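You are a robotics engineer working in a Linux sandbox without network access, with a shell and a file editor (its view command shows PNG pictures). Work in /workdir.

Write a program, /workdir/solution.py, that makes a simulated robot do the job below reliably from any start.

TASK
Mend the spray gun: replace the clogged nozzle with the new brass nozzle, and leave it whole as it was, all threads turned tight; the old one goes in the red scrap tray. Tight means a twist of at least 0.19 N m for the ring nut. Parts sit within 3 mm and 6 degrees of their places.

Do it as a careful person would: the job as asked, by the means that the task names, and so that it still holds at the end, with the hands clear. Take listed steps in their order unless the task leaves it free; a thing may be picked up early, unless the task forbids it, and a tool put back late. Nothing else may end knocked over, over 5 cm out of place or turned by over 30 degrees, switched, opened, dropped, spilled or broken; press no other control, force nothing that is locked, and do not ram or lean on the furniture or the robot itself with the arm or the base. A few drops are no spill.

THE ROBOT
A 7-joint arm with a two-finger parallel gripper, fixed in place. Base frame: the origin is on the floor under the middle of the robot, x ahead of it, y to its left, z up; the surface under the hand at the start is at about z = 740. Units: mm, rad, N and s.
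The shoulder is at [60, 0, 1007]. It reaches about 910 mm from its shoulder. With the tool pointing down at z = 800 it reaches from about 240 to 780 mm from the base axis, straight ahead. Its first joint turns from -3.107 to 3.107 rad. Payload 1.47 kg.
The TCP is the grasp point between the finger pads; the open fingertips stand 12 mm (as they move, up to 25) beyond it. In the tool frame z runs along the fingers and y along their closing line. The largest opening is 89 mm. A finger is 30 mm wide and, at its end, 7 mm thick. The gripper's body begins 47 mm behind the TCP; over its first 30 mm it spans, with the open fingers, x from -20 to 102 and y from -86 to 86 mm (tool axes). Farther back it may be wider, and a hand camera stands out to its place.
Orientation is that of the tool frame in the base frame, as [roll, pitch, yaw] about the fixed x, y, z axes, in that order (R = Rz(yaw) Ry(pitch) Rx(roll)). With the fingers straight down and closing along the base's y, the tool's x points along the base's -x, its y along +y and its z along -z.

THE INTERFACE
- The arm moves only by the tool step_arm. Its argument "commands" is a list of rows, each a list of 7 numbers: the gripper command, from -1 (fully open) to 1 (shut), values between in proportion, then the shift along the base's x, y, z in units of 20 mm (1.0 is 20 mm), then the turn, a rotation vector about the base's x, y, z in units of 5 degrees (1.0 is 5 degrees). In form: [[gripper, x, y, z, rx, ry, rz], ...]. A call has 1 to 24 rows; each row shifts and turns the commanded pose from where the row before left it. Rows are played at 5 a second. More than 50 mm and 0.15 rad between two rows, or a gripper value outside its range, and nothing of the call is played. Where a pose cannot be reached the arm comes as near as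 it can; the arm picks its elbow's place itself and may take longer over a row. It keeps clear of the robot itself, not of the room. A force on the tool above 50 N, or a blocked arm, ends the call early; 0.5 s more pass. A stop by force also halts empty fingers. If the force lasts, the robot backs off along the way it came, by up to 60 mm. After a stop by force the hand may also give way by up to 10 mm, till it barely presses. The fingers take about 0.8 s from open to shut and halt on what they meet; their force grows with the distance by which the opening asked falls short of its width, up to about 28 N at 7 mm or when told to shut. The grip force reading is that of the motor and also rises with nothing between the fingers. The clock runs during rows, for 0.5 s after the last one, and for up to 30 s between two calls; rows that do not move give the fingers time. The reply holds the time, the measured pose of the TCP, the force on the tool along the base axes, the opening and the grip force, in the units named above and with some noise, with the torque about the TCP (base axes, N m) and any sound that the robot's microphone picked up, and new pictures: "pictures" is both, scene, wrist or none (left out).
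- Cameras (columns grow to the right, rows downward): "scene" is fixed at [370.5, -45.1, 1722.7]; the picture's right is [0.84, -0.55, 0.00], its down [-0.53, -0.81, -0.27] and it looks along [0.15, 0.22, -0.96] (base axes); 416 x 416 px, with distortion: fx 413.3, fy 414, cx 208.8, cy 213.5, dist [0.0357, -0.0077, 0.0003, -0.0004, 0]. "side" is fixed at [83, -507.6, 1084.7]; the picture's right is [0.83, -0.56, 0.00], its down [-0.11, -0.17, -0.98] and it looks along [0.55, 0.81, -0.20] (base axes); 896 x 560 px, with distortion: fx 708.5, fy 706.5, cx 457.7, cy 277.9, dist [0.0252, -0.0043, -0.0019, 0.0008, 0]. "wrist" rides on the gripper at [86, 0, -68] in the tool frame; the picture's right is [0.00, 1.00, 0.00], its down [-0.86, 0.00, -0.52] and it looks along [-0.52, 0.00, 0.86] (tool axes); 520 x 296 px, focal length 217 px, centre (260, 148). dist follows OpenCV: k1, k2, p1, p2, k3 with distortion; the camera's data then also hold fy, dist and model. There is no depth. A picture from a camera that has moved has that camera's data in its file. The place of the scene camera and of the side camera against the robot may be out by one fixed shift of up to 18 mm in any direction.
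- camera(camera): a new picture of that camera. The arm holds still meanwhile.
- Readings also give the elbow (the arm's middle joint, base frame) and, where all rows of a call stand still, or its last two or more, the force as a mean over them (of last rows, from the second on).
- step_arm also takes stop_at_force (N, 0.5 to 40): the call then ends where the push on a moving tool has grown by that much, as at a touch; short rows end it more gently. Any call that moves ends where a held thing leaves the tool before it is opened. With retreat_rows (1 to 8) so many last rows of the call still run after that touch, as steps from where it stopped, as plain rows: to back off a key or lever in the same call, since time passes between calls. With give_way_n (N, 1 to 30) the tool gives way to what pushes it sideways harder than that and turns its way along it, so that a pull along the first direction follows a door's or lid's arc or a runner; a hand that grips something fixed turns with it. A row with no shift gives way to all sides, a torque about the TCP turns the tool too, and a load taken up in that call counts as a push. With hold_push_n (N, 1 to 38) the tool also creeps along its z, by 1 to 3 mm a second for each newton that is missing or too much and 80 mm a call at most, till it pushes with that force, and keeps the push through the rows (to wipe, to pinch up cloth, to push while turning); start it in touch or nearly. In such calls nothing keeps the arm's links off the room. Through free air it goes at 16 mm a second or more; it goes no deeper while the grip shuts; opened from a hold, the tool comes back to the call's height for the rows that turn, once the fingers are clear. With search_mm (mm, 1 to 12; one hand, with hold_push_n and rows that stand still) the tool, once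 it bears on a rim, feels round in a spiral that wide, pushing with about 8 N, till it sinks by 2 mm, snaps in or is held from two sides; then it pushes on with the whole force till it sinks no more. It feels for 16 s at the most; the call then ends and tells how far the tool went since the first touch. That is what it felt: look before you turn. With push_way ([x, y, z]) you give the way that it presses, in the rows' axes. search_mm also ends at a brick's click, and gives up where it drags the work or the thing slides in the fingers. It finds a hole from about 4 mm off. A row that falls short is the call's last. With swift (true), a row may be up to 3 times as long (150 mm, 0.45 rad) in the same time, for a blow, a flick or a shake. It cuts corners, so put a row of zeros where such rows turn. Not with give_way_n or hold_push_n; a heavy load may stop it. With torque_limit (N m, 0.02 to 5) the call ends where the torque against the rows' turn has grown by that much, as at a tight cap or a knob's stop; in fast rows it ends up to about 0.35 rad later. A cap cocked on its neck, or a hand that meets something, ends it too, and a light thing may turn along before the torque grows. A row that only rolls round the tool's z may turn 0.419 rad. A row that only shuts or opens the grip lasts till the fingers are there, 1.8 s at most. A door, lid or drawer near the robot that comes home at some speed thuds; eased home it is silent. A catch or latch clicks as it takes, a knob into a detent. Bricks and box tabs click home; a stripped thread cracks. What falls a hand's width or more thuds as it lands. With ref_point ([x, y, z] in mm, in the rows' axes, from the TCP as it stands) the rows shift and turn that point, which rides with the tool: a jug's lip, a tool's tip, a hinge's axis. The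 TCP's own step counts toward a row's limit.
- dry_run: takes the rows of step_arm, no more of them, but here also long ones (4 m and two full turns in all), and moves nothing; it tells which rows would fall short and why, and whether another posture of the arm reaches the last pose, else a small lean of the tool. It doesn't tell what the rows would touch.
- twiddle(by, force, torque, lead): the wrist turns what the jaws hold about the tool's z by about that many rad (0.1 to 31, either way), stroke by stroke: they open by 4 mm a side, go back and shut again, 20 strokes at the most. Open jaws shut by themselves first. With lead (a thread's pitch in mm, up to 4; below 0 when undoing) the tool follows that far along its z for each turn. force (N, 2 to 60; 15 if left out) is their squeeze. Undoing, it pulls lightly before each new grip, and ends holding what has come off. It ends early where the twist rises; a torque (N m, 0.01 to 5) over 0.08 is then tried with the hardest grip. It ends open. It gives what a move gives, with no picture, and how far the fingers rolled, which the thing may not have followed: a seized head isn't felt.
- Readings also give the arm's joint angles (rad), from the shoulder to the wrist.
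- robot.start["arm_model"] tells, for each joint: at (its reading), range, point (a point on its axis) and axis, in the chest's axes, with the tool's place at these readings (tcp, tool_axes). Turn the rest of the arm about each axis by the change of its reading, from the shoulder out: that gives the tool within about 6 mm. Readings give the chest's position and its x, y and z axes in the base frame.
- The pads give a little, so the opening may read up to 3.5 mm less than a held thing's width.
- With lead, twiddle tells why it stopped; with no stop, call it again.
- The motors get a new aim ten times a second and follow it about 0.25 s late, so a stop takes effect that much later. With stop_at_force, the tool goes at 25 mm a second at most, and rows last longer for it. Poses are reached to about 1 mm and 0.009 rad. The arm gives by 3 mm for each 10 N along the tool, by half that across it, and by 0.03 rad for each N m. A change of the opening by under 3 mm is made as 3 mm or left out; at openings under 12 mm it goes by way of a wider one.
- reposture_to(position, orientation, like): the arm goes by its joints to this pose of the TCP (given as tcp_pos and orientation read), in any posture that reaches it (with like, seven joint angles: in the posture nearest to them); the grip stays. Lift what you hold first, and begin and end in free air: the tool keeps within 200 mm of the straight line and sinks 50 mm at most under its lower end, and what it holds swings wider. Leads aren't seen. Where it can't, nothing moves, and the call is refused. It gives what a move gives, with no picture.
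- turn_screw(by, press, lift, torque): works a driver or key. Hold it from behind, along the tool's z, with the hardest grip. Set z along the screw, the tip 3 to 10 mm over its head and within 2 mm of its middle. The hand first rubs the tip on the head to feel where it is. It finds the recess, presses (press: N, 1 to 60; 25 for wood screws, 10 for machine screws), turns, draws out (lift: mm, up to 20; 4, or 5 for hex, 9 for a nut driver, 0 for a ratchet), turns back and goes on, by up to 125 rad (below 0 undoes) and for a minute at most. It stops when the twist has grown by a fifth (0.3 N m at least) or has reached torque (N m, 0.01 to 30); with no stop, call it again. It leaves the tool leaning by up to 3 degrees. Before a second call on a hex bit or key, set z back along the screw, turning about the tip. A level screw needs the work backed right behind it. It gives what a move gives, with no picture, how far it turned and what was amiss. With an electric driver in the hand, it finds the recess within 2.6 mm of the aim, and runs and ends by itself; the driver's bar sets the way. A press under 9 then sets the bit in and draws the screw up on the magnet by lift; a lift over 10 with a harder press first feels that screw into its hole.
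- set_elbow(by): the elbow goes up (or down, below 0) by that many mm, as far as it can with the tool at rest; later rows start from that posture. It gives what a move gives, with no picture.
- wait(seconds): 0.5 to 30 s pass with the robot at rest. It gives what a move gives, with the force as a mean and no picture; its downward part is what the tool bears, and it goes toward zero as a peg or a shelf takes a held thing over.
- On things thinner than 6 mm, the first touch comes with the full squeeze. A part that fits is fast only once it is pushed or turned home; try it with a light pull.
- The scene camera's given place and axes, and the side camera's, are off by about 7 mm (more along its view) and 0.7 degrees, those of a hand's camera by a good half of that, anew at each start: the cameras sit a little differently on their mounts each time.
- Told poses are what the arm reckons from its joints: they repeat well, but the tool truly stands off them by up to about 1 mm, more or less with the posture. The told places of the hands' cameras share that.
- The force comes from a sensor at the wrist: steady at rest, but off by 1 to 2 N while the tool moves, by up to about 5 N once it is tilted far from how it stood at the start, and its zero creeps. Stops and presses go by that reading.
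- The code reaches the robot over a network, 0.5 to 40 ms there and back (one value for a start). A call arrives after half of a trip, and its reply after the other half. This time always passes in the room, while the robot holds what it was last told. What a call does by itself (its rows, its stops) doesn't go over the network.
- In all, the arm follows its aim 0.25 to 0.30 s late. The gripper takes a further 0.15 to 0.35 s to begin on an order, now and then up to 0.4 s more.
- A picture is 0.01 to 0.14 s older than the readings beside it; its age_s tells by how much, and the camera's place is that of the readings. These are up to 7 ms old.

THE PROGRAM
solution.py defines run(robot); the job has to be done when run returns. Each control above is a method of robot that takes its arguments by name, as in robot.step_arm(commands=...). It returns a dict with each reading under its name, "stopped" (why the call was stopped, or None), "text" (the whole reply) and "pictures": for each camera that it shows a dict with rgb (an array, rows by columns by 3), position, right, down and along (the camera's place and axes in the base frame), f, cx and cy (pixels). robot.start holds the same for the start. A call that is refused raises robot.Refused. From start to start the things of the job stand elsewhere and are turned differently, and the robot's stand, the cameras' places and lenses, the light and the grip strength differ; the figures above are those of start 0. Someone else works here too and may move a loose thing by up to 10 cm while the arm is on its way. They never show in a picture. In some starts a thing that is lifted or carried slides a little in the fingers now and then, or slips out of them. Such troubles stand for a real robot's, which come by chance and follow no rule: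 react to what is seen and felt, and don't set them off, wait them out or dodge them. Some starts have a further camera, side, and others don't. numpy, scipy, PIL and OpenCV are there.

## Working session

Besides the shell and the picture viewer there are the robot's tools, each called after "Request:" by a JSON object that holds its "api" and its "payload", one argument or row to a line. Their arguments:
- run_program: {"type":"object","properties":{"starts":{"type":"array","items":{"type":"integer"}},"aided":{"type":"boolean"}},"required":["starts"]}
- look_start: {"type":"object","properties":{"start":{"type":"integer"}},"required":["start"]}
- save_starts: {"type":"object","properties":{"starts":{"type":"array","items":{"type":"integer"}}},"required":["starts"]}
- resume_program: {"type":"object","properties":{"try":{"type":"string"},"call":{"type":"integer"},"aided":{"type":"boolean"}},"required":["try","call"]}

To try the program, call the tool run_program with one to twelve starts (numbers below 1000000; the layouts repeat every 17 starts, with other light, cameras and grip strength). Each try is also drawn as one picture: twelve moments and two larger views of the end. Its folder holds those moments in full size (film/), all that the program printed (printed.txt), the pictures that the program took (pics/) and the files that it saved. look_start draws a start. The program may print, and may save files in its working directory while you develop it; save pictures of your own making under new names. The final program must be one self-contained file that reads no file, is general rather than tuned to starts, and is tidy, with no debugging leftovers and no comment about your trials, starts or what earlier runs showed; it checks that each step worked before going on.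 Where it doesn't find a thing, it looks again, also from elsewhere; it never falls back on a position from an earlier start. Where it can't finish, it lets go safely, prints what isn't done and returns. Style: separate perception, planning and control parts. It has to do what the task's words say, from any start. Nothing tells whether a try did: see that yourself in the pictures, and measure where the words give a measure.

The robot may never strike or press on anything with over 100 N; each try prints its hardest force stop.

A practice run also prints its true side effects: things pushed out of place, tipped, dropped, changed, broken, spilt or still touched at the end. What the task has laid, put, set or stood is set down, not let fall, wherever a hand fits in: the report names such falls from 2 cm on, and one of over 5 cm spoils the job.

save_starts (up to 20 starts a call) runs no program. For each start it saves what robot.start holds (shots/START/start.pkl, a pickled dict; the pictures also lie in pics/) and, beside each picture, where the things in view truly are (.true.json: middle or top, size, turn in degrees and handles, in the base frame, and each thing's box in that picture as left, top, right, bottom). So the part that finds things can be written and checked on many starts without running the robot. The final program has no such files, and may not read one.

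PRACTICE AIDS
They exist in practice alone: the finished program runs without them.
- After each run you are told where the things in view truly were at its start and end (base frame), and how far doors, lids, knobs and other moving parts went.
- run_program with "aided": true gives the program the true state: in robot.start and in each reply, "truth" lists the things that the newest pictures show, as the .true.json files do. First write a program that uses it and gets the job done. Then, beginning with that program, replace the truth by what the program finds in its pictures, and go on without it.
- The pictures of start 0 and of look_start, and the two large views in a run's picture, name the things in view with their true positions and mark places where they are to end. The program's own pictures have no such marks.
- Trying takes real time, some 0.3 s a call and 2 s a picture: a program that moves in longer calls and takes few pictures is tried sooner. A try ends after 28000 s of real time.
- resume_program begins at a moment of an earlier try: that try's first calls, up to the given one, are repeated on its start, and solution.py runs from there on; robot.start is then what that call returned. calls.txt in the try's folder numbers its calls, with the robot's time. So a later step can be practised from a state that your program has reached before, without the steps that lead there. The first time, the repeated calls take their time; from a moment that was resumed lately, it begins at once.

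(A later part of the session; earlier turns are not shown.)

```bash
cd /workdir && cat src/21_calib.py; cat dev/harness.py dev/lib.py dev/x_drop2.py dev/build.sh dev/brief.sh; dev/brief.sh 018 | cut -c1-200 | sed -n 150,220p
```

```text
class Chart:
    """A square grid on a level plane, on which pictures are laid out flat."""

    def __init__(self, centre, span, cell):
        self.cell, self.count = cell, int(span / cell)
        self.corner = np.array(centre[:2], float) - span / 2
        steps = np.arange(self.count) * cell
        self.xy = np.stack(np.meshgrid(self.corner[0] + steps, self.corner[1] + steps), -1)

    def points(self, cells, z):
        xy = self.corner + np.asarray(cells, float) * self.cell
        return np.concatenate([xy, np.full(xy.shape[:-1] + (1,), z)], -1)

    def cells(self, points):
        return (np.asarray(points, float)[..., :2] - self.corner) / self.cell

    def depth(self, mask):
        """How far each cell lies inside a mask; below zero outside it."""
        mask = np.pad(mask, 1)
        depth = ndimage.distance_transform_edt(mask) - ndimage.distance_transform_edt(~mask)
        return (depth[1:-1, 1:-1] * self.cell).astype(np.float32)

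    def value(self, layer, points):
        return sample(layer, np.clip(self.cells(points), 0, self.count - 1))

    def lay_out(self, view, images, z):
        pixels = view.project(np.dstack([self.xy, np.full(self.xy.shape[:2], z)])).astype(np.float32)
        return [cv2.remap(np.asarray(image, np.float32), pixels, None, cv2.INTER_LINEAR) for image in images]


def bench_mask(view):
    """Pixels of bare wood, with the paint spots on it."""
    return ~opened(view.colours.wood < 0.5, 4) & ~opened(view.colours.black > 0.5, 2)


def grain_matches(views, chart, level, reach):
    """Spots of the bench top seen twice: rows of view, view, pixel, pixel."""
    half, flats = 13, []
    for view in views:
        grain, bench = chart.lay_out(view, [view.colours.log[..., 1:].mean(-1), bench_mask(view)], level)
        grain = cv2.GaussianBlur(grain, (0, 0), 0.8) - cv2.GaussianBlur(grain, (0, 0), 5)
        near = np.linalg.norm(chart.xy - view.camera.p[:2], axis=-1) < 1.3 * (view.camera.p[2] - level)
        usable = cv2.erode(((bench > 0.9) & near).astype(np.uint8), np.ones((2 * half + 5,) * 2, np.uint8))
        usable = np.pad(usable[40:-40, 40:-40], 40)
        spots = cv2.goodFeaturesToTrack(grain, 250, 0.005, 14, mask=usable, blockSize=9)
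        flats.append((grain, usable, [] if spots is None else spots.reshape(-1, 2).astype(int)))
    rows = []
    for i, j in itertools.permutations(range(len(views)), 2):
        for x, y in [spot for spot in flats[i][2] if flats[j][1][spot[1], spot[0]]][:40]:
            patch = flats[i][0][y - half:y + half + 1, x - half:x + half + 1]
            area = flats[j][0][y - half - reach:y + half + reach + 1, x - half - reach:x + half + reach + 1]
            likeness = cv2.matchTemplate(area, patch, cv2.TM_CCOEFF_NORMED)
            _, best, _, (u, v) = cv2.minMaxLoc(likeness)
            if best < 0.75 or min(u, v) == 0 or max(u, v) == 2 * reach:
                continue
            peak = likeness[v - 1:v + 2, u - 1:u + 2]
            slope = np.array([peak[1, 2] - peak[1, 0], peak[2, 1] - peak[0, 1]]) / 2
            mixed = (peak[2, 2] + peak[0, 0] - peak[0, 2] - peak[2, 0]) / 4
            curve = np.array([[peak[1, 2] + peak[1, 0] - 2 * best, mixed],
                              [mixed, peak[2, 1] + peak[0, 1] - 2 * best]])
            if np.linalg.eigvalsh(curve)[1] > -0.02:
                continue
            found = np.array([x + u - reach, y + v - reach]) - np.linalg.solve(curve, slope)
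            rows.append([i, j, *views[i].project(chart.points([x, y], level)),
                         *views[j].project(chart.points(found, level))])
    return np.array(rows).reshape(-1, 6)


def calibrate(views, centre, level):
    """The hand camera's mount and the bench's height that make all pictures agree on the bench top.

    Also returns points that were found to lie on the bench.
    """
    chart = Chart(centre, 1200, 1.25)
    spread = np.array([5.0, 5.0, 5.0, 0.01, 0.01, 0.01, 15.0])
    state = np.zeros(7)

    def apply(x):
        mount = Pose(x[:3], turn(x[3:6]))
        for view in views:
            view.remount(mount)
        return mount, level + x[6]

    def both_ends(x, rows):
        z = apply(x)[1]
        ends = np.zeros((2, len(rows), 3))
        for k, view in enumerate(views):
            for side in (0, 1):
                mine = rows[:, side] == k
                ends[side, mine] = view.on_level(rows[mine, 2 + 2 * side:4 + 2 * side], z)
        return ends

    def misfit(x, rows):
        first, second = both_ends(x, rows)
        return np.concatenate([(first - second)[:, :2].ravel(), 0.3 * x / spread])

    for reach, softness in ((20, 2.0), (5, 0.5)):
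        rows = grain_matches(views, chart, apply(state)[1], reach)
        if len(rows) < 40:
            raise Trouble("too little of the bench top is in view")
        state = optimize.least_squares(misfit, state, args=(rows,), x_scale=spread,
                                       loss="cauchy", f_scale=softness).x
    first, second = both_ends(state, rows)
    agree = np.linalg.norm(first - second, axis=1) < 1.2
    if agree.sum() < 40 or agree.mean() < 0.5:
        raise Trouble("the pictures of the bench top don't agree")
    return *apply(state), first[agree]


class Bench:
    """The bench top: its height, the part of it that has been seen, and the bare wood on that."""

    def __init__(self):
        self.level = BENCH_GUESS
        self.chart = Chart(SHOULDER + (330, 0, 0), 1600, 5.0)
        self.proven = np.zeros((0, 3))
        self.top = self.wood = np.zeros((self.chart.count,) * 2, bool)
        self.top_depth = None

    def extend(self, views, points):
        """Takes in more pictures, and points that lie on the bench."""
        self.proven = np.vstack([self.proven, points])
        hull = cv2.convexHull(self.chart.cells(self.proven).round().astype(np.int32))
        self.top = cv2.fillConvexPoly(np.zeros(self.top.shape, np.uint8), hull, 1) > 0
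        self.top_depth = self.chart.depth(self.top)
        layers = np.array([self.chart.lay_out(view, [bench_mask(view) & view.clear, view.clear], self.level)
                           for view in views]).sum(0)
        self.wood = self.wood | (layers[0] > 0.55 * np.maximum(layers[1], 1))

    def inside(self, points):
        return self.chart.value(self.top_depth, points)

    def keep(self, places, margin):
        """The places that are on the bench or within `margin` of it, brought down to its level."""
        return [Pose(at_height(place.p, self.level), place.R) for place in places if self.inside(place.p) > -margin]




# ---- dev harness ----
import pickle as _pk, traceback as _tb, builtins as _bi, time as _time
np.set_printoptions(precision=1, suppress=True, linewidth=200, legacy='1.25')
_LOG = open('log.txt', 'w'); _CALLS = open('moves.txt', 'w'); _REC = []; _N = [0, 0.0]
def print(*a):
    line = f"[{_N[0]} {_N[1]:.0f}s] " + ' '.join(str(x) for x in a)
    _LOG.write(line + '\n'); _LOG.flush(); _CALLS.write('## ' + line + '\n')
dbg = print
_OLD = []
def replay(run, n): _OLD[:] = _pk.load(open(f'/workdir/runs/{run}/rec.pkl', 'rb'))[:n + 1]
_JOB = []; _jinit = Job.__init__
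def _ji(self, robot): _JOB[:] = [self]; _jinit(self, robot)
Job.__init__ = _ji
def _snap():
    j = _JOB[0]; s = j.site; P = lambda q: q and (q.p, q.R)
    return dict(gun=P(s.gun), tray=P(s.tray), board=P(s.board), loose={k.name: P(v) for k, v in s.loose.items()}, mounted=[k.name for k in s.mounted], failed=[P(q) for q in s.failed],
                level=s.level, mount=P(j.arm.mount), top=s.bench.top, wood=s.bench.wood, top_depth=s.bench.top_depth, open_depth=s.open_depth, load=j.load and (j.load.part.name, P(j.load.pose), j.load.grasp.width, j.load.grasp.kind))
class _Proxy:
    def __init__(s, robot): s._r = robot; s.start = _OLD[0][2] if _OLD else robot.start; s.Refused = robot.Refused; _REC.append(('start', {}, dict(s.start)))
    def __getattr__(s, name):
        def call(**kw):
            if _N[0] + 1 < len(_OLD):
                assert _OLD[_N[0] + 1][0] == name
                r = _OLD[_N[0] + 1][2]
                if 'commands' in kw and (np.shape(kw['commands']) != np.shape(_OLD[_N[0] + 1][1]['commands']) or np.abs(np.subtract(kw['commands'], _OLD[_N[0] + 1][1]['commands'])).max() > 1e-3): print('REPLAY DIFFERS')
            else: r = getattr(s._r, name)(**kw)
            _N[0] += 1; _N[1] = r.get('t', _N[1]); rec = dict(r); rec['snap'] = _snap(); _REC.append((name, kw, rec))
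            opts = {k: v for k, v in kw.items() if k != 'commands'}
            T = ' | '.join(f"{t['name'][:5]} {t.get('centre')} y{t['yaw']} t{t.get('tilt')}" for t in (r.get('truth') or []) if t['name'][:4] in ('ring', 'air ', 'bras', 'clog'))
            snd = [l for l in r['text'].split('\n') if 'sound' in l]
            _CALLS.write(f"{_N[0]} {name} n{len(kw.get('commands', []))} {opts} t{r.get('t')} {r.get('tcp_pos')} {r.get('orientation')} F{r.get('force')} M{r.get('moment')} w{r.get('width')} j7 {(r.get('joint angles') or [0]*7)[6]} {(r['stopped'] or '')[:90]} {snd or ''} {T} {r['text'][:300] if name == 'dry_run' else ''}\n"); _CALLS.flush()
            if snd: print('SOUND', snd)
            return r
        return call
_run = run
def run(robot):
    try: _run(_Proxy(robot))
    except BaseException: print(_tb.format_exc()); _bi.print('CRASH')
    finally:
        print('END cpu', round(_time.process_time()))
        _pk.dump(_REC, open('rec.pkl', 'wb'))
import glob,pickle,sys,os,time,json
sys.path.insert(0,'/workdir/dev')
from mont import mont
for _f in sorted(glob.glob('/workdir/src/*.py')):
    exec(compile(open(_f).read(),_f,'exec'))
dbg=print
def view_of(s):
    r=s['read']
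    if s['cam']!='wrist': return View(s['pic'])
    return View(s['pic'],Pose(np.array(r['tcp_pos'],float),Rotation.from_euler('xyz',r['orientation']).as_matrix()),r['width'])
def load(run): return pickle.load(open(f'/workdir/runs/{run}/shots.pkl','rb'))
def tru(S,name):
    for s in (S if isinstance(S,list) else [S]):
        for t in s['truth'] or []:
            if t['name']==name: return t
SURVEYS=[os.path.basename(p) for p in sorted(glob.glob('/workdir/runs/00[78]_*'))]
np.set_printoptions(precision=2,suppress=True,linewidth=170)
def overlay(v,items,scale=4,size=(130,110),centre=None,gamma=0.7,screens=()):
    """crop around first item with the outlines drawn"""
    E=[EdgeEvidence(m,p,v,screens,3) for m,p in items]
    c=centre if centre is not None else (E[0].pixels.min(0)+E[0].pixels.max(0))/2 if len(E[0].pixels) else v.size/2
    o=np.array(c)-np.array(size)/2
    M=np.array([[scale,0,-o[0]*scale],[0,scale,-o[1]*scale]],float)
    im=cv2.warpAffine(v.rgb,M,(int(size[0]*scale),int(size[1]*scale)),flags=cv2.INTER_CUBIC)
    im=np.ascontiguousarray((255*(np.clip(im,0,255)/255)**gamma).astype(np.uint8))
    for e in E:
        for q,s in zip(e.pixels,e.support()):
            cv2.circle(im,tuple(int(round(x)) for x in (q-o)*scale),1,(0,255,0) if s>0.3 else (255,0,255),-1)
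    return im
def mount_of(run):
    C=pickle.load(open('/workdir/dev/calib.pkl','rb')); st=run.split('_')[1]
    for (r,n),(p,R,z,_) in C.items():
        if r.split('_')[1]==st and n==11: return Pose(p,R),z
def tpose(t,z=740):
    h=t['size'][2]
    return Pose.upright(np.array(t['centre'])-[0,0,h/2-(z-740)],math.radians(t['yaw']))
def rec(run): return pickle.load(open(f'/workdir/runs/{run}/rec.pkl','rb'))
def rpose(r): return Pose(np.array(r['tcp_pos'],float),Rotation.from_euler('xyz',r['orientation']).as_matrix())
def rview(r,mount=None):
    v=View(r['pictures']['wrist'],rpose(r),r['width'])
    return v.remount(mount) if mount else v
def replay_job(run, upto=None, hook=None):
    """runs the solution.py of that run against its own record; returns its namespace and job"""
    src=open(f'/workdir/runs/{run}/solution.py').read().split('# ---- dev harness ----')[0]
    import types
    mod=types.ModuleType('old'); sys.modules['old']=mod; ns=mod.__dict__; exec(compile(src,'old','exec'),ns); ns['print']=ns['dbg']=lambda *a:None
    R=rec(run); k=[0]
    class Stop(BaseException): pass
    class Rob:
        start=R[0][2]; Refused=ValueError
        def __getattr__(s,name):
            def call(**kw):
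                k[0]+=1
                if k[0]>=len(R) or (upto and k[0]>upto): raise Stop()
                if hook: hook(k[0],job)
                return R[k[0]][2]
            return call
    job=ns['Job'](Rob())
    try: job.mend()
    except Stop: pass
    except Exception as e: print('ended',e)
    return ns,job
def mount_run(run):
    f=f'/workdir/runs/{run}/mount.pkl'
    if not os.path.exists(f):
        ns,job=replay_job(run,24); pickle.dump((job.arm.mount.p,job.arm.mount.R,job.site.level),open(f,'wb'))
    p,R,z=pickle.load(open(f,'rb')); return Pose(p,R),z
def truth(r,name):
    return next((t for t in r.get('truth') or [] if t['name']==name),None)

PARTS={p.name:p for p in (RING,CAP,OLD_NOZZLE,NEW_NOZZLE)}
def site_at(R,k):
    d=R[k][2]['snap']; P=lambda q:q and Pose(*q); s=Site(); b=s.bench
    s.gun,s.tray,s.board=P(d['gun']),P(d['tray']),P(d['board']); s.loose={PARTS[n]:P(q) for n,q in d['loose'].items()}
    s.mounted=[PARTS[n] for n in d['mounted']]; s.failed=[P(q) for q in d['failed']]; b.level,b.top,b.wood,b.top_depth,s.open_depth=d['level'],d['top'],d['wood'],d['top_depth'],d['open_depth']
    s.mount=P(d['mount']); return s
def pics(R,lo=1,hi=9999): return [k for k,(n,kw,r) in enumerate(R) if lo<=k<=hi and 'wrist' in (r.get('pictures') or {})]


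# ---- stress: let parts go at random while they are carried ----
_S = dict(job=None, load=None, count=None, drops=0, rng=None, per={})
_P = 0.75
_play = Arm.play
def _stress(self, poses, **options):
    job = _S['job']
    load = job.load if job else None
    if load is None or load.part in job.site.mounted or self.jaws != 1 or 'search_mm' in options or 'torque_limit' in options:
        return _play(self, poses, **options)
    if _S['load'] is not load:
        _S['load'] = load
        off = flat_distance(self.aim.p, job.site.gun.p) < 20
        inbound = load.grasp.kind == 'axial' and not off and load.part is not OLD_NOZZLE and job.scrapped
        _S['key'] = (load.part, off); _S['near'] = None
        want = _S['per'].get(_S['key'], 0) < 1 and _S['rng'].random() < _P and (off or inbound)
        _S['count'] = (_S['rng'].uniform(20, 170) if off else 1e9) if want else None
        if inbound: _S['near'] = _S['rng'].uniform(5, 130)
    if _S['count'] is None: return _play(self, poses, **options)
    way = np.cumsum([np.linalg.norm(b.p - a.p) for a, b in zip([self.aim, *poses], poses)])
    if _S['near'] and len(way):
        close = [k for k, q in enumerate(poses) if flat_distance(q.p, job.site.gun.p) < _S['near'] + 40 and q.p[2] > job.site.level + 220]
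        if close: _S['count'] = way[close[0]] - 0.01
    if not len(way) or way[-1] < _S['count']:
        _S['count'] -= way[-1] if len(way) else 0
        return _play(self, poses, **options)
    k = int(np.searchsorted(way, _S['count'])); _S['count'] = None
    if k > 20:
        if not _play(self, poses[:k - 10], **options): return False
        poses, k = poses[k - 10:], 10
    rows = self.rows(poses[:k + 3]) + [[0.0] * 7] * 2
    for row in rows[k:]: row[0] = float(np.clip(1 - 2 * (load.grasp.width + 10) / 89, -1, 1))
    _S['drops'] += 1; _S['per'][_S['key']] = 1
    self.read(self.robot.step_arm(commands=rows))
    self.read(self.robot.step_arm(commands=[[1.0] + [0.0] * 6]))
    t = next((t for t in self.reply.get('truth') or [] if t['name'] == load.part.name), None)
    print('DROP', load.part.name, self.tool.p, '->', t and (t['centre'], t['yaw'], t['tilt']))
    self.aim = self.tool
    return False
Arm.play = _stress
_init = Job.__init__
def _init2(self, robot):
    _init(self, robot); _S['job'] = self
    _S['rng'] = np.random.default_rng(int(np.asarray(robot.start['pictures']['wrist']['rgb'], float).sum()) + _SEED)
Job.__init__ = _init2
_SEED = 1
#!/bin/sh
cd /workdir
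if [ "$1" = final ]; then cat src/*.py | grep -v 'dbg(' > solution.py
else cat src/*.py dev/harness.py $1 > solution.py; fi
python -m py_compile solution.py && wc -l solution.py
#!/bin/sh
for d in /workdir/runs/$1_*; do echo "== ${d##*/}"; grep -E "DROP|putting|located|stopping|not done|mended|again|SETTLE|Error|SOUND|looking" $d/log.txt | grep -v "^\[2[0-9] .*located" | sed 's/; putting that right//' | cut -c1-130; done
[168 340s] the fingers met something on the way to the air cap
[172 350s] located air cap [542.9 220.8 914.3] 1.0 10
[177 363s] the fingers met something on the way to the air cap
[181 370s] located air cap [542.9 220.8 914.5] 1.5 -13
[186 384s] the fingers met something on the way to the air cap
[190 394s] located air cap [542.9 220.7 914.3] 1.3 8
[195 409s] the fingers met something on the way to the air cap
[199 416s] located air cap [542.9 220.7 914.3] 1.2 -7
[204 430s] the fingers met something on the way to the air cap
[204 430s] stopping: one step went wrong too often
[206 432s] not done: the clogged nozzle isn't in the tray; the brass nozzle isn't on the gun; the air cap and the ring nut aren't 
== 018_start31
[68 125s] DROP ring nut [365.  175.3 968.6] -> ([368.0, 163.0, 751.0], -163.0, 0)
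[69 126s] the ring nut has slipped out
[73 133s] located ring nut [368.9 163.1 749.8] 1.3 -108
[82 153s] DROP air cap [364.9 300.4 972.7] -> ([406.0, 275.0, 758.0], -68.0, 0)
[83 154s] the air cap has slipped out
[91 170s] located air cap [406.9 274.7 757.4] 0.7 1
[118 225s] search [-0.4 -0.9 -1. ] [0.  0.  0.9] stopped in row 2: it sank and bears again, or is held from two sides; the command
[133 255s] DROP air cap [451.9 242.9 972.5] -> ([406.0, 220.0, 758.0], 3.0, 98)
[134 257s] the air cap has slipped out
[142 273s] located air cap [406.  219.6 758. ] 97.6 -111
[156 299s] located air cap [383.4 348.4 757.2] 99.9 -79
[170 331s] located air cap [366.2 300.6 757.3] 0.2 -38
[195 385s] DROP ring nut [416.3 174.8 997.1] -> ([403.0, 170.0, 751.0], -110.0, 0)
[196 386s] the ring nut has slipped out
[200 392s] located ring nut [404.1 169.5 749.3] 2.4 -68
[253 508s] the spray gun is mended
== 018_start32
[70 130s] DROP ring nut [571.7 -55.9 996. ] -> ([313.0, -65.0, 751.0], 149.0, 0)
[71 131s] the ring nut has slipped out
[90 170s] located ring nut [313.8 -66.1 750.1] 0.6 99
[109 210s] DROP clogged nozzle [659.3 -27.7 965.3] -> ([658.0, -27.0, 902.0], -52.0, 0)
[110 211s] the clogged nozzle has slipped out
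[114 218s] located clogged nozzle [658.3 -28.2 901.4] 1.2 42
[141 274s] search [-1.4 -0.3 -1.7] [0.2 0.  1. ] stopped in row 2: it sank and bears again, or is held from two sides; the command
[156 305s] DROP air cap [658.3 -27.4 970.4] -> ([522.0, -173.0, 756.0], -77.0, 134)
[157 307s] the air cap has slipped out
[180 355s] located air cap [ 519.8 -179.   744.6] 173.2 -58
[185 368s] the fingers met something on the way to the air cap
[189 376s] located air cap [ 520.  -178.   755.5] 100.2 12
[204 409s] located air cap [ 489.6 -149.   728.2] 173.7 130
[206 415s] the air cap isn't where it was
[210 423s] located air cap [ 490.6 -150.1  757.2] 0.7 71
[235 481s] DROP ring nut [596.  -34.9 995.9] -> ([535.0, -39.0, 751.0], -149.0, 0)
[236 483s] the ring nut has slipped out
[244 498s] located ring nut [535.3 -40.2 750. ] 0.6 -95
[302 615s] the spray gun is mended
```

```bash
cd /workdir && dev/build.sh final && python -m pyflakes solution.py; awk 'length>120' solution.py | head
```

```text
1845 solution.py
        """Spots to look at for a part, as they come up.  The old nozzle has the bench's colour and shows as a change."""
python3.13: No module named pyflakes
```

Request:
{"api": "run_program", "payload": {
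  "starts": [100,101,102,103,104,105]
}}

```text
start 100: the program ran to its end; ended at 410 s after 210 calls; force stops 0; side effects: none; picture: runs/019_start100/film.png
truly, at the start (base frame, mm): plaster spray gun middle [683.0, -59.0, 818.0], turned -52.0 degrees; brass nozzle middle [582.0, 238.0, 758.0], turned 10.0 degrees; air cap middle [658.0, -27.0, 914.0], turned -52.0 degrees; ring nut middle [658.0, -27.0, 893.0], turned -52.0 degrees; clogged nozzle middle [658.0, -27.0, 902.0], turned -52.0 degrees; gun scrap top [621.0, -281.0, 744.0], turned -86.0 degrees
truly, at the end (base frame, mm): plaster spray gun middle [683.0, -59.0, 818.0], turned -52.0 degrees; brass nozzle middle [657.0, -27.0, 902.0], turned -3.0 degrees; air cap middle [658.0, -27.0, 914.0], turned -53.0 degrees; ring nut middle [658.0, -27.0, 893.0], turned -51.0 degrees; clogged nozzle middle [623.0, -281.0, 762.0], turned -82.0 degrees; gun scrap top [621.0, -281.0, 744.0], turned -86.0 degrees; red scrap tray middle [621.0, -281.0, 752.0], turned -86.0 degrees; spray gun leaflet middle [926.0, -173.0, 873.0], turned -91.0 degrees; blue work shorts middle [794.0, -527.0, 773.0], its own corners (two of the hem, then the upper outer ends) [[784.0, -572.0, 741.0], [913.0, -563.0, 741.0], [912.0, -459.0, 746.0], [764.0, -433.0, 742.0]], the middle of its top edge [870.0, -506.0, 741.0], 18% lying open
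the ring nut isn't where it was; putting that right
the spray gun is mended

start 101: the program ran to its end; ended at 418 s after 211 calls; force stops 0; side effects: none; picture: runs/019_start101/film.png
truly, at the start (base frame, mm): plaster spray gun middle [547.0, 150.0, 818.0], turned -130.0 degrees; brass nozzle middle [659.0, 324.0, 758.0], turned -163.0 degrees; air cap middle [573.0, 182.0, 914.0], turned -130.0 degrees; ring nut middle [573.0, 182.0, 893.0], turned -130.0 degrees; clogged nozzle middle [573.0, 182.0, 902.0], turned -130.0 degrees; gun scrap top [565.0, -67.0, 744.0], turned -85.0 degrees
truly, at the end (base frame, mm): plaster spray gun middle [547.0, 150.0, 818.0], turned -130.0 degrees; brass nozzle middle [573.0, 182.0, 902.0], turned -171.0 degrees; air cap middle [573.0, 182.0, 914.0], turned -129.0 degrees; ring nut middle [573.0, 182.0, 893.0], turned 159.0 degrees; clogged nozzle middle [565.0, -68.0, 762.0], turned -159.0 degrees; gun scrap top [565.0, -67.0, 744.0], turned -85.0 degrees; red scrap tray middle [565.0, -67.0, 752.0], turned -85.0 degrees; blue work shorts middle [794.0, -327.0, 773.0], its own corners (two of the hem, then the upper outer ends) [[784.0, -372.0, 741.0], [913.0, -363.0, 741.0], [912.0, -259.0, 746.0], [764.0, -233.0, 742.0]], the middle of its top edge [870.0, -306.0, 741.0], 18% lying open
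the brass nozzle isn't where it was; putting that right
the spray gun is mended

start 102: the program ran to its end; ended at 376 s after 187 calls; force stops 0; side effects: none; picture: runs/019_start102/film.png
truly, at the start (base frame, mm): plaster spray gun middle [517.0, 159.0, 818.0], turned -79.0 degrees; brass nozzle middle [545.0, 429.0, 758.0], turned 88.0 degrees; air cap middle [510.0, 198.0, 914.0], turned -79.0 degrees; ring nut middle [510.0, 198.0, 893.0], turned -79.0 degrees; clogged nozzle middle [510.0, 198.0, 902.0], turned -79.0 degrees; gun scrap top [587.0, -76.0, 744.0], turned -80.0 degrees; red scrap tray middle [587.0, -76.0, 752.0], turned -80.0 degrees
truly, at the end (base frame, mm): plaster spray gun middle [517.0, 159.0, 818.0], turned -79.0 degrees; brass nozzle middle [510.0, 199.0, 902.0], turned 46.0 degrees; air cap middle [510.0, 198.0, 914.0], turned -79.0 degrees; ring nut middle [510.0, 198.0, 893.0], turned -157.0 degrees; clogged nozzle middle [589.0, -74.0, 762.0], turned -139.0 degrees; gun scrap top [588.0, -76.0, 744.0], turned -80.0 degrees; red scrap tray middle [588.0, -76.0, 752.0], turned -80.0 degrees; blue work shorts middle [744.0, -327.0, 773.0], its own corners (two of the hem, then the upper outer ends) [[734.0, -372.0, 741.0], [863.0, -363.0, 741.0], [862.0, -259.0, 746.0], [714.0, -233.0, 742.0]], the middle of its top edge [820.0, -306.0, 741.0], 18% lying open; spray gun leaflet middle [882.0, 157.0, 873.0], turned -85.0 degrees
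the spray gun is mended

start 103: the program ran to its end; ended at 860 s after 427 calls; force stops 0; side effects: none; picture: runs/019_start103/film.png
truly, at the start (base frame, mm): plaster spray gun middle [428.0, -522.0, 818.0], turned -132.0 degrees; brass nozzle middle [567.0, -313.0, 758.0], turned -98.0 degrees; air cap middle [456.0, -492.0, 914.0], turned -132.0 degrees; ring nut middle [456.0, -492.0, 893.0], turned -132.0 degrees; clogged nozzle middle [456.0, -492.0, 902.0], turned -132.0 degrees; gun scrap top [123.0, -592.0, 744.0], turned -114.0 degrees
truly, at the end (base frame, mm): plaster spray gun middle [428.0, -522.0, 818.0], turned -132.0 degrees; brass nozzle middle [456.0, -492.0, 902.0], turned -122.0 degrees; air cap middle [456.0, -492.0, 914.0], turned -132.0 degrees; ring nut middle [456.0, -492.0, 893.0], turned -23.0 degrees; clogged nozzle middle [120.0, -593.0, 762.0], turned 168.0 degrees; gun scrap top [123.0, -592.0, 744.0], turned -114.0 degrees; red scrap tray middle [123.0, -592.0, 752.0], turned -114.0 degrees; blue work shorts middle [119.0, -934.0, 773.0], its own corners (two of the hem, then the upper outer ends) [[79.0, -958.0, 741.0], [177.0, -1044.0, 741.0], [250.0, -969.0, 746.0], [164.0, -846.0, 742.0]], the middle of its top edge [187.0, -973.0, 741.0], 18% lying open
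the ring nut has slipped out; putting that right
the brass nozzle has slipped out; putting that right
the ring nut has slipped out; putting that right
the ring nut isn't where it was; putting that right
the fingers met something on the way to the ring nut; putting that right
the ring nut isn't where it was; putting that right
the ring nut has slipped out; putting that right
the ring nut isn't where it was; putting that right
the ring nut has slipped out; putting that right
the ring nut has slipped out; putting that right
the ring nut has slipped out; putting that right
the spray gun is mended

start 104: the program ran to its end; ended at 373 s after 197 calls; force stops 0; side effects: none; picture: runs/019_start104/film.png
truly, at the start (base frame, mm): plaster spray gun middle [592.0, 417.0, 818.0], turned -45.0 degrees; brass nozzle middle [394.0, 462.0, 758.0], turned 15.0 degrees; air cap middle [563.0, 445.0, 914.0], turned -45.0 degrees; ring nut middle [563.0, 445.0, 893.0], turned -45.0 degrees; clogged nozzle middle [563.0, 445.0, 902.0], turned -45.0 degrees; gun scrap top [691.0, 156.0, 744.0], turned -17.0 degrees
truly, at the end (base frame, mm): plaster spray gun middle [592.0, 417.0, 818.0], turned -45.0 degrees; brass nozzle middle [563.0, 445.0, 902.0], turned 81.0 degrees; air cap middle [563.0, 444.0, 914.0], turned -44.0 degrees; ring nut middle [563.0, 445.0, 893.0], turned 162.0 degrees; clogged nozzle middle [691.0, 154.0, 762.0], turned -75.0 degrees; gun scrap top [691.0, 156.0, 744.0], turned -17.0 degrees; red scrap tray middle [691.0, 156.0, 752.0], turned -17.0 degrees; blue work shorts middle [1005.0, 119.0, 773.0], its own corners (two of the hem, then the upper outer ends) [[1029.0, 80.0, 741.0], [1114.0, 177.0, 741.0],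 [1040.0, 251.0, 746.0], [917.0, 164.0, 742.0]], the middle of its top edge [1043.0, 187.0, 741.0], 18% lying open
the spray gun is mended

start 105: the program ran to its end; ended at 386 s after 191 calls; force stops 0; side effects: none; picture: runs/019_start105/film.png
truly, at the start (base frame, mm): plaster spray gun middle [525.0, 132.0, 818.0], turned -69.0 degrees; brass nozzle middle [559.0, 345.0, 768.0], turned 34.0 degrees; air cap middle [511.0, 170.0, 914.0], turned -69.0 degrees; ring nut middle [511.0, 170.0, 893.0], turned -69.0 degrees; clogged nozzle middle [511.0, 170.0, 902.0], turned -69.0 degrees; gun scrap top [596.0, -131.0, 744.0], turned -88.0 degrees; red scrap tray middle [596.0, -131.0, 752.0], turned -88.0 degrees
truly, at the end (base frame, mm): plaster spray gun middle [525.0, 132.0, 818.0], turned -69.0 degrees; brass nozzle middle [511.0, 170.0, 902.0], turned 20.0 degrees; air cap middle [512.0, 170.0, 914.0], turned -69.0 degrees; ring nut middle [511.0, 170.0, 893.0], turned -154.0 degrees; clogged nozzle middle [596.0, -131.0, 762.0], turned -9.0 degrees; gun scrap top [596.0, -131.0, 744.0], turned -88.0 degrees; red scrap tray middle [596.0, -131.0, 752.0], turned -88.0 degrees; blue work shorts middle [744.0, -327.0, 773.0], its own corners (two of the hem, then the upper outer ends) [[734.0, -372.0, 741.0], [863.0, -363.0, 741.0], [862.0, -259.0, 746.0], [714.0, -233.0, 742.0]], the middle of its top edge [820.0, -306.0, 741.0], 18% lying open; spray gun leaflet middle [863.0, 151.0, 873.0], turned -96.0 degrees
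the spray gun is mended
```

```bash
cd /workdir/runs/019_start103 && ls . film pics | head -60; head -c 1500 calls.txt; wc -l calls.txt; cat printed.txt
```

```text
.:
calls.txt
film
film.png
pics
printed.txt
solution.py

film:
00_0s.png
01_37s.png
02_77s.png
03_102s.png
04_146s.png
05_203s.png
06_289s.png
07_401s.png
08_556s.png
09_657s.png
10_770s.png
11_860s.png

pics:
000_scene.json
000_scene.png
000_side.json
000_side.png
000_wrist.json
000_wrist.png
002_wrist.json
002_wrist.png
003_scene.json
003_scene.png
007_wrist.json
007_wrist.png
009_wrist.json
009_wrist.png
012_wrist.json
012_wrist.png
015_wrist.json
015_wrist.png
017_wrist.json
017_wrist.png
020_wrist.json
020_wrist.png
022_wrist.json
022_wrist.png
025_wrist.json
025_wrist.png
028_wrist.json
028_wrist.png
030_wrist.json
030_wrist.png
036_wrist.json
036_wrist.png
089_wrist.json
089_wrist.png
092_wrist.json
092_wrist.png
096_wrist.json
1 1.7 s set_elbow
2 2.5 s step_arm
3 2.5 s camera
4 4.0 s step_arm
5 8.2 s step_arm
6 9.8 s step_arm
7 12.9 s step_arm
8 13.7 s step_arm
9 16.9 s step_arm
10 17.7 s step_arm
11 20.9 s step_arm
12 21.6 s step_arm
13 25.1 s step_arm
14 25.9 s step_arm
15 31.9 s step_arm
16 32.7 s step_arm
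17 36.1 s step_arm
18 36.9 s step_arm
19 40.4 s step_arm
20 41.2 s step_arm
21 46.7 s step_arm
22 47.5 s step_arm
23 51.1 s step_arm
24 51.9 s step_arm
25 54.2 s step_arm
26 59.6 s step_arm
27 60.6 s step_arm
28 61.4 s step_arm
29 62.6 s step_arm
30 65.6 s step_arm
31 67.5 s step_arm
32 70.3 s step_arm
33 71.1 s step_arm
34 72.3 s step_arm
35 73.0 s step_arm
36 74.4 s step_arm
37 77.0 s step_arm
38 78.9 s step_arm
39 81.5 s step_arm
40 82.7 s step_arm
41 83.4 s step_arm
42 84.6 s step_arm
43 87.2 s step_arm
44 88.9 s step_arm
45 91.5 s step_arm
46 92.6 s step_arm
47 93.4 s step_arm
48 94.6 s step_arm
49 97.2 s step_arm
50 99.2 s step_arm
51 101.8 s step_arm
52 103.0 s step_arm
53 103.8 s step_arm
54 104.9 s step_arm
55 107.5 s step_arm
56 109.7 s step_arm
57 110.4 s step_arm
58 113.0 s step_arm
59 114.1 s step_arm
60 114.9 s step_arm
61 116.0 s step_arm
62 118.7 s step_arm
63 120.7 s step_arm
64 123.2 s step_arm
65 124.4 s step_arm
66 128.2 s step_arm
67 130.2 s step_arm
68 131.8 s step_arm
69 133.8 s step_arm
70 134.6 s step_arm
71 138.2 s step_arm
72 138.9 s step_arm
73 141.6 s step_arm
74 145.6 s step_arm
75 146.4 s step_arm
76 147.2 s step_arm
77 150.4 s step_arm
78 151.6 s step_arm
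79 155427 calls.txt
the ring nut has slipped out; putting that right
the brass nozzle has slipped out; putting that right
the ring nut has slipped out; putting that right
the ring nut isn't where it was; putting that right
the fingers met something on the way to the ring nut; putting that right
the ring nut isn't where it was; putting that right
the ring nut has slipped out; putting that right
the ring nut isn't where it was; putting that right
the ring nut has slipped out; putting that right
the ring nut has slipped out; putting that right
the ring nut has slipped out; putting that right
the spray gun is mended
```

View /workdir/runs/019_start103/film.png

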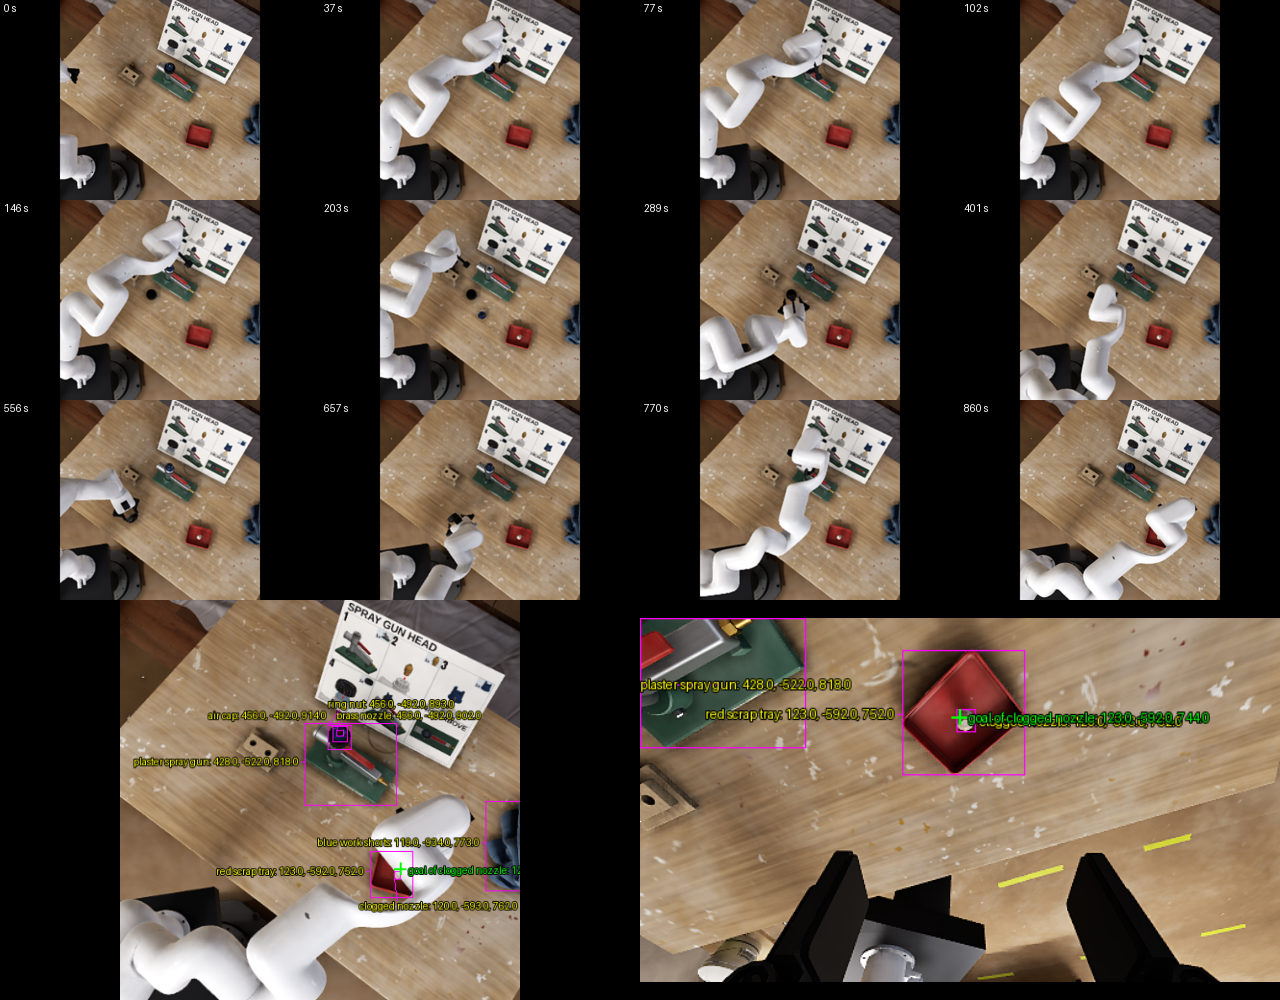

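```bash
cd /workdir/runs && for s in 29 30 27; do echo == $s; grep -A22 "DROP ring" 018_start$s/log.txt | cut -c1-220; done
```

```text
== 29
[71 126s] DROP ring nut [500.5 171.7 997.4] -> ([557.0, 187.0, 904.0], -141.0, 0)
[72 128s] the ring nut has slipped out; putting that right
[76 134s] examine ring nut [500.5 171.7 740.9] [array([655. , 169. , 740.9])] 0.5
[80 142s] examine ring nut [669.  169.  740.9] [array([766. , 247. , 740.9])] 0.32
[84 150s] examine ring nut [767.8 251.6 740.9] [] None
[110 202s] examine ring nut [532.    4.  740.9] [] None
[114 210s] examine ring nut [613.  190.  740.9] [array([757. , 205. , 740.9])] 0.38
[118 218s] examine ring nut [747.8 194.1 740.9] [] None
[133 248s] examine ring nut [193.  151.  740.9] [] None
[137 258s] examine ring nut [775.  220.  740.9] [] None
[152 291s] examine ring nut [529.    4.  740.9] [] None
[168 326s] examine ring nut [652.  475.  740.9] [] None
[168 326s] stopping: the ring nut can't be found
[170 330s] not done: the clogged nozzle isn't in the tray; the brass nozzle isn't on the gun; the air cap and the ring nut aren't both in place; the ring nut isn't tight
[170 330s] END cpu 15
== 30
[68 125s] DROP ring nut [491.1 192.9 997.1] -> ([543.0, 222.0, 904.0], -116.0, 0)
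[69 127s] the ring nut has slipped out; putting that right
[73 133s] examine ring nut [491.1 192.9 739.7] [array([640. , 217. , 739.7]), array([607. ,  58. , 739.7]), array([679. , 133. , 739.7])] 0.62
[77 143s] examine ring nut [659.7 223.6 739.7] [array([607. , 142. , 753.2]), array([607. , 142. , 739.7]), array([589. , 223. , 753.2])] None
[92 175s] examine ring nut [607.   55.  739.7] [array([613. ,  61. , 739.7])] None
[105 205s] SETTLE [ 0.6 -0.1  0.6] [-2.   2.4 -4.6]
[109 211s] examine ring nut [604.   55.  739.7] [array([613. ,  61. , 739.7])] None
[113 220s] examine ring nut [589.  229.  739.7] [array([574. , 229. , 753.2]), array([574. , 229. , 739.7]), array([610. , 142. , 753.2])] 0.42
[117 229s] examine ring nut [600.4 138.3 739.7] [array([613. ,  61. , 739.7]), array([610. , 148. , 753.2]), array([610. , 148. , 739.7])] 0.37
[117 229s] located ring nut [601.8 147.  767.7] 88.9 -132
[120 235s] gun [542.6 221.1 740.2] [-0.   0.6  0. ] -51.9 0.48
[123 240s] the fingers met something on the way to the air cap; putting that right
[127 246s] head air cap [542.6 220.9 740.2] (array([-0.3, -0. ,  0.1]), 1.5, -0.6, 0.49)
[127 246s] located air cap [542.8 220.8 914.3] 1.5 -14
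[129 252s] pick axial air cap [ 0.  -0.4  0. ] 0.47 0.44 0 46.5 [8.8 0. ]
[132 257s] the fingers met something on the way to the air cap; putting that right
[136 266s] head air cap [542.7 220.6 740.2] (array([-0.1,  0.1,  0. ]), 0.9, -1.6, 0.51)
[136 266s] located air cap [542.9 220.7 914.2] 0.9 -6
[138 273s] pick axial air cap [0.2 0.  0. ] 0.43 0.09 0 46.5 [8.8 0. ]
[141 278s] the fingers met something on the way to the air cap; putting that right
[145 286s] head air cap [542.7 221.1 740.2] (array([-0. , -0.3,  0.3]), 1.3, -0.4, 0.49)
[145 286s] located air cap [543.1 220.9 914.5] 1.3 6
[147 294s] pick axial air cap [-0.1  0.2  0. ] 0.5 0.79 0 46.5 [9. 0.]
== 27
[70 143s] DROP ring nut [446.  271.8 998.1] -> ([474.0, 216.0, 916.0], -169.0, 67)
[71 145s] the ring nut has slipped out; putting that right
[75 151s] examine ring nut [446.  271.8 741. ] [] None
[90 182s] examine ring nut [559. -14. 741.] [] None
[94 191s] examine ring nut [811. 124. 741.] [] None
[110 228s] examine ring nut [745.  -5. 741.] [array([577., -32., 741.])] None
[114 236s] examine ring nut [628.  79. 741.] [array([571., -26., 741.]), array([526., 244., 741.])] None
[118 243s] examine ring nut [706.  55. 741.] [array([565.,  91., 741.]), array([553., 136., 741.]), array([565., -14., 741.])] None
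[122 252s] examine ring nut [556. -11. 741.] [array([565., -23., 741.])] None
[137 283s] examine ring nut [562. -17. 741.] [] None
[139 289s] SETTLE [-1.5  1.5 -0.8] [ 0.2  0.3 -0. ]
[143 295s] SETTLE [-2.8  1.8 -1. ] [-0.2  0.2 -0. ]
[145 297s] examine ring nut [ 814. -233.  741.] [array([ 727., -248.,  741.])] None
[147 300s] SETTLE [-2.1  7.1 -1.2] [-0.2  0.8 -0.5]
[151 306s] SETTLE [-3.2  5.8 -1.1] [ 0.5 -0.2 -0.2]
[153 308s] examine ring nut [ 727. -236.  741.] [array([ 727., -248.,  741.])] 0.3
[153 308s] located ring nut [ 716.4 -251.6  755.3] 98.7 137
[156 315s] SETTLE [-2.7  4.9 -1.8] [-0.7  0.3 -0.2]
[158 317s] gun [477.2 194.7 741. ] [0.2 0.9 0. ] -76.6 0.26
[158 317s] the spray gun isn't where it was; looking for it
[172 347s] gun [477.3 194.7 741. ] [-0.1  0.1  0. ] -76.6 0.26
[172 347s] the spray gun isn't where it was; looking for it
[186 378s] gun [477.3 194.8 741. ] [-0.1  0.1  0. ] -76.6 0.27
```

```bash
cd /workdir/runs && for s in 21 22 25 26; do echo == $s; grep -A45 "DROP clog" 018_start$s/log.txt | cut -c1-200; done
```

```text
== 21
[104 197s] DROP clogged nozzle [482.  349.  970.8] -> ([427.0, 391.0, 914.0], -74.0, 0)
[105 198s] the clogged nozzle has slipped out; putting that right
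[107 202s] tray (array([-0.7,  1.6,  0.5]), 0.6)
[107 202s] scrap 0.0
[122 233s] examine clogged nozzle [295.  364.  739.1] [array([295. , 364. , 739.1]), array([305. , 364. , 739.1]), array([300. , 372.7, 739.1])] None
[126 242s] examine clogged nozzle [364.  340.  739.1] [array([364. , 340. , 739.1]), array([374. , 340. , 739.1]), array([369. , 348.7, 739.1])] None
[130 250s] examine clogged nozzle [343.  382.  739.1] [array([343. , 382. , 739.1]), array([353. , 382. , 739.1]), array([348. , 390.7, 739.1])] None
[134 260s] examine clogged nozzle [298.  439.  739.1] [array([298. , 439. , 739.1]), array([308. , 439. , 739.1]), array([303. , 447.7, 739.1])] None
[136 268s] tray (array([  9.1, -11.4,   0. ]), 0.51)
[138 270s] tray (array([-1.5,  1.8,  0. ]), 0.66)
[138 270s] scrap 0.0
[153 300s] examine clogged nozzle [604.  442.  739.1] [array([604. , 442. , 739.1]), array([614. , 442. , 739.1]), array([609. , 450.7, 739.1])] None
[157 309s] examine clogged nozzle [583.  322.  739.1] [array([583. , 322. , 739.1]), array([593. , 322. , 739.1]), array([588. , 330.7, 739.1])] None
[161 320s] examine clogged nozzle [298.  367.  739.1] [array([298. , 367. , 739.1]), array([308. , 367. , 739.1]), array([303. , 375.7, 739.1])] None
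[165 330s] examine clogged nozzle [364.  340.  739.1] [array([364. , 340. , 739.1]), array([374. , 340. , 739.1]), array([369. , 348.7, 739.1])] None
[169 339s] head clogged nozzle [415.2 402.5 739.1] (array([-19.2,   5.7,  12.6]), 97.0, -148.9, 0.41)
[169 339s] stopping: the clogged nozzle can't be found
[171 343s] not done: the clogged nozzle isn't in the tray; the brass nozzle isn't on the gun; the air cap and the ring nut aren't both in place; the ring nut isn't tight
[171 343s] END cpu 39
== 22
[110 210s] DROP clogged nozzle [ 542.8 -256.1  971.9] -> ([694.0, -288.0, 751.0], 155.0, 90)
[111 211s] the clogged nozzle has slipped out; putting that right
[113 215s] tray (array([-1.6,  0.4,  0.2]), 0.69)
[113 215s] scrap 0.0
[128 248s] examine clogged nozzle [ 691. -269.  740.] [array([ 691., -269.,  740.]), array([ 701., -269.,  740.]), array([ 696. , -260.3,  740. ])] None
[132 258s] examine clogged nozzle [520. -80. 740.] [array([520., -80., 740.]), array([530., -80., 740.]), array([525. , -71.3, 740. ])] None
[136 268s] examine clogged nozzle [466.  13. 740.] [array([466.,  13., 740.]), array([476.,  13., 740.]), array([471. ,  21.7, 740. ])] None
[140 277s] examine clogged nozzle [484. -56. 740.] [array([484., -56., 740.]), array([494., -56., 740.]), array([489. , -47.3, 740. ])] None
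[142 285s] tray (array([ 2.1, -1.9,  0. ]), 0.53)
[142 285s] scrap 0.0
[157 315s] examine clogged nozzle [ 691. -269.  740.] [array([ 691., -269.,  740.]), array([ 701., -269.,  740.]), array([ 696. , -260.3,  740. ])] None
[161 326s] examine clogged nozzle [523. -86. 740.] [array([523., -86., 740.]), array([533., -86., 740.]), array([528. , -77.3, 740. ])] None
[165 336s] examine clogged nozzle [466.  13. 740.] [array([466.,  13., 740.]), array([476.,  13., 740.]), array([471. ,  21.7, 740. ])] None
[169 345s] examine clogged nozzle [ 466. -122.  740.] [array([ 466., -122.,  740.]), array([ 476., -122.,  740.]), array([ 471. , -113.3,  740. ])] 0.3
[169 345s] located clogged nozzle [ 474.9 -129.8  744.2] 90.7 136
[173 358s] head clogged nozzle [ 535.9 -167.4  739.8] (array([ -4.1, -20. ,  12.1]), 91.5, 83.0, 0.37)
[173 358s] stopping: there is no room to take the clogged nozzle
[175 362s] not done: the clogged nozzle isn't in the tray; the brass nozzle isn't on the gun; the air cap and the ring nut aren't both in place; the ring nut isn't tight
[175 362s] END cpu 39
== 25
[118 225s] DROP clogged nozzle [ 569.7 -337.8  972.8] -> ([578.0, -300.0, 751.0], -59.0, 90)
[119 226s] the clogged nozzle has slipped out; putting that right
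[121 229s] tray (array([-1.5, -0.3, -0.3]), 0.75)
[121 229s] scrap 0.0
[136 260s] examine clogged nozzle [ 496.  -176.   740.3] [array([ 496. , -176. ,  740.3]), array([ 506. , -176. ,  740.3]), array([ 501. , -167.3,  740.3])] None
[140 269s] examine clogged nozzle [ 541.  -206.   740.3] [array([ 541. , -206. ,  740.3]), array([ 551. , -206. ,  740.3]), array([ 546. , -197.3,  740.3])] None
[144 279s] examine clogged nozzle [ 571.  -305.   740.3] [array([ 571. , -305. ,  740.3]), array([ 581. , -305. ,  740.3]), array([ 576. , -296.3,  740.3])] 0.53
[144 279s] located clogged nozzle [ 578.5 -300.5  751.7] 90.0 31
[146 286s] pick moving clogged nozzle [-0.1 -0.1  0. ] 0.51 -2.08 0 36.0 [17.8  0. ]
[152 296s] the clogged nozzle has slipped out; putting that right
[154 298s] tray (array([ 2. , -1.6,  0. ]), 0.56)
[154 298s] scrap 1.0
[158 305s] examine clogged nozzle [ 566.1 -437.9  740.3] [array([ 566.1, -437.9,  740.3]), array([ 566.1, -437.9,  743.8]), array([ 576.1, -437.9,  740.3])] 0.78
[158 305s] located clogged nozzle [ 567.3 -436.9  756.1] 89.9 43
[162 318s] head clogged nozzle [ 614.2 -185.2  740.4] (array([ 8.4, 17.4, 10.5]), 92.7, 101.1, 0.31)
[162 318s] stopping: there is no room to take the clogged nozzle
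[164 323s] not done: the clogged nozzle isn't in the tray; the brass nozzle isn't on the gun; the air cap and the ring nut aren't both in place; the ring nut isn't tight
[164 323s] END cpu 34
== 26
[95 178s] DROP clogged nozzle [ 621.5 -172.4  971.7] -> ([531.0, -178.0, 751.0], -71.0, 90)
[96 180s] the clogged nozzle has slipped out; putting that right
[98 183s] tray (array([ 1.3, -1.4, -0.3]), 0.59)
[98 183s] scrap 0.0
[113 212s] examine clogged nozzle [484.   43.  740.2] [array([484. ,  43. , 740.2]), array([494. ,  43. , 740.2]), array([489. ,  51.7, 740.2])] None
[117 222s] examine clogged nozzle [520.  -92.  740.2] [array([520. , -92. , 740.2]), array([530. , -92. , 740.2]), array([525. , -83.3, 740.2])] None
[121 231s] examine clogged nozzle [ 544.  -119.   740.2] [array([ 544. , -119. ,  740.2]), array([ 554. , -119. ,  740.2]), array([ 549. , -110.3,  740.2])] None
[125 241s] examine clogged nozzle [523.   -5.  740.2] [array([523. ,  -5. , 740.2]), array([533. ,  -5. , 740.2]), array([528. ,   3.7, 740.2])] None
[127 247s] tray (array([-2.8, -0.8,  0. ]), 0.49)
[127 247s] scrap 0.0
[142 276s] examine clogged nozzle [487.   46.  740.2] [array([487. ,  46. , 740.2]), array([497. ,  46. , 740.2]), array([492. ,  54.7, 740.2])] None
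[146 285s] examine clogged nozzle [520.  -92.  740.2] [array([520. , -92. , 740.2]), array([530. , -92. , 740.2]), array([525. , -83.3, 740.2])] None
[150 294s] examine clogged nozzle [ 541.  -116.   740.2] [array([ 541. , -116. ,  740.2]), array([ 551. , -116. ,  740.2]), array([ 546. , -107.3,  740.2])] None
[154 304s] examine clogged nozzle [523.   -5.  740.2] [array([523. ,  -5. , 740.2]), array([533. ,  -5. , 740.2]), array([528. ,   3.7, 740.2])] None
[158 313s] head clogged nozzle [637.    3.1 740.2] (array([ 4.6, 20.2, 12.1]), 95.3, 126.6, 0.33)
[158 313s] stopping: the clogged nozzle can't be found
[160 318s] not done: the clogged nozzle isn't in the tray; the brass nozzle isn't on the gun; the air cap and the ring nut aren't both in place; the ring nut isn't tight
[160 318s] END cpu 33
```

```bash
cd /workdir && dev/build.sh
```

```text
1904 solution.py
```

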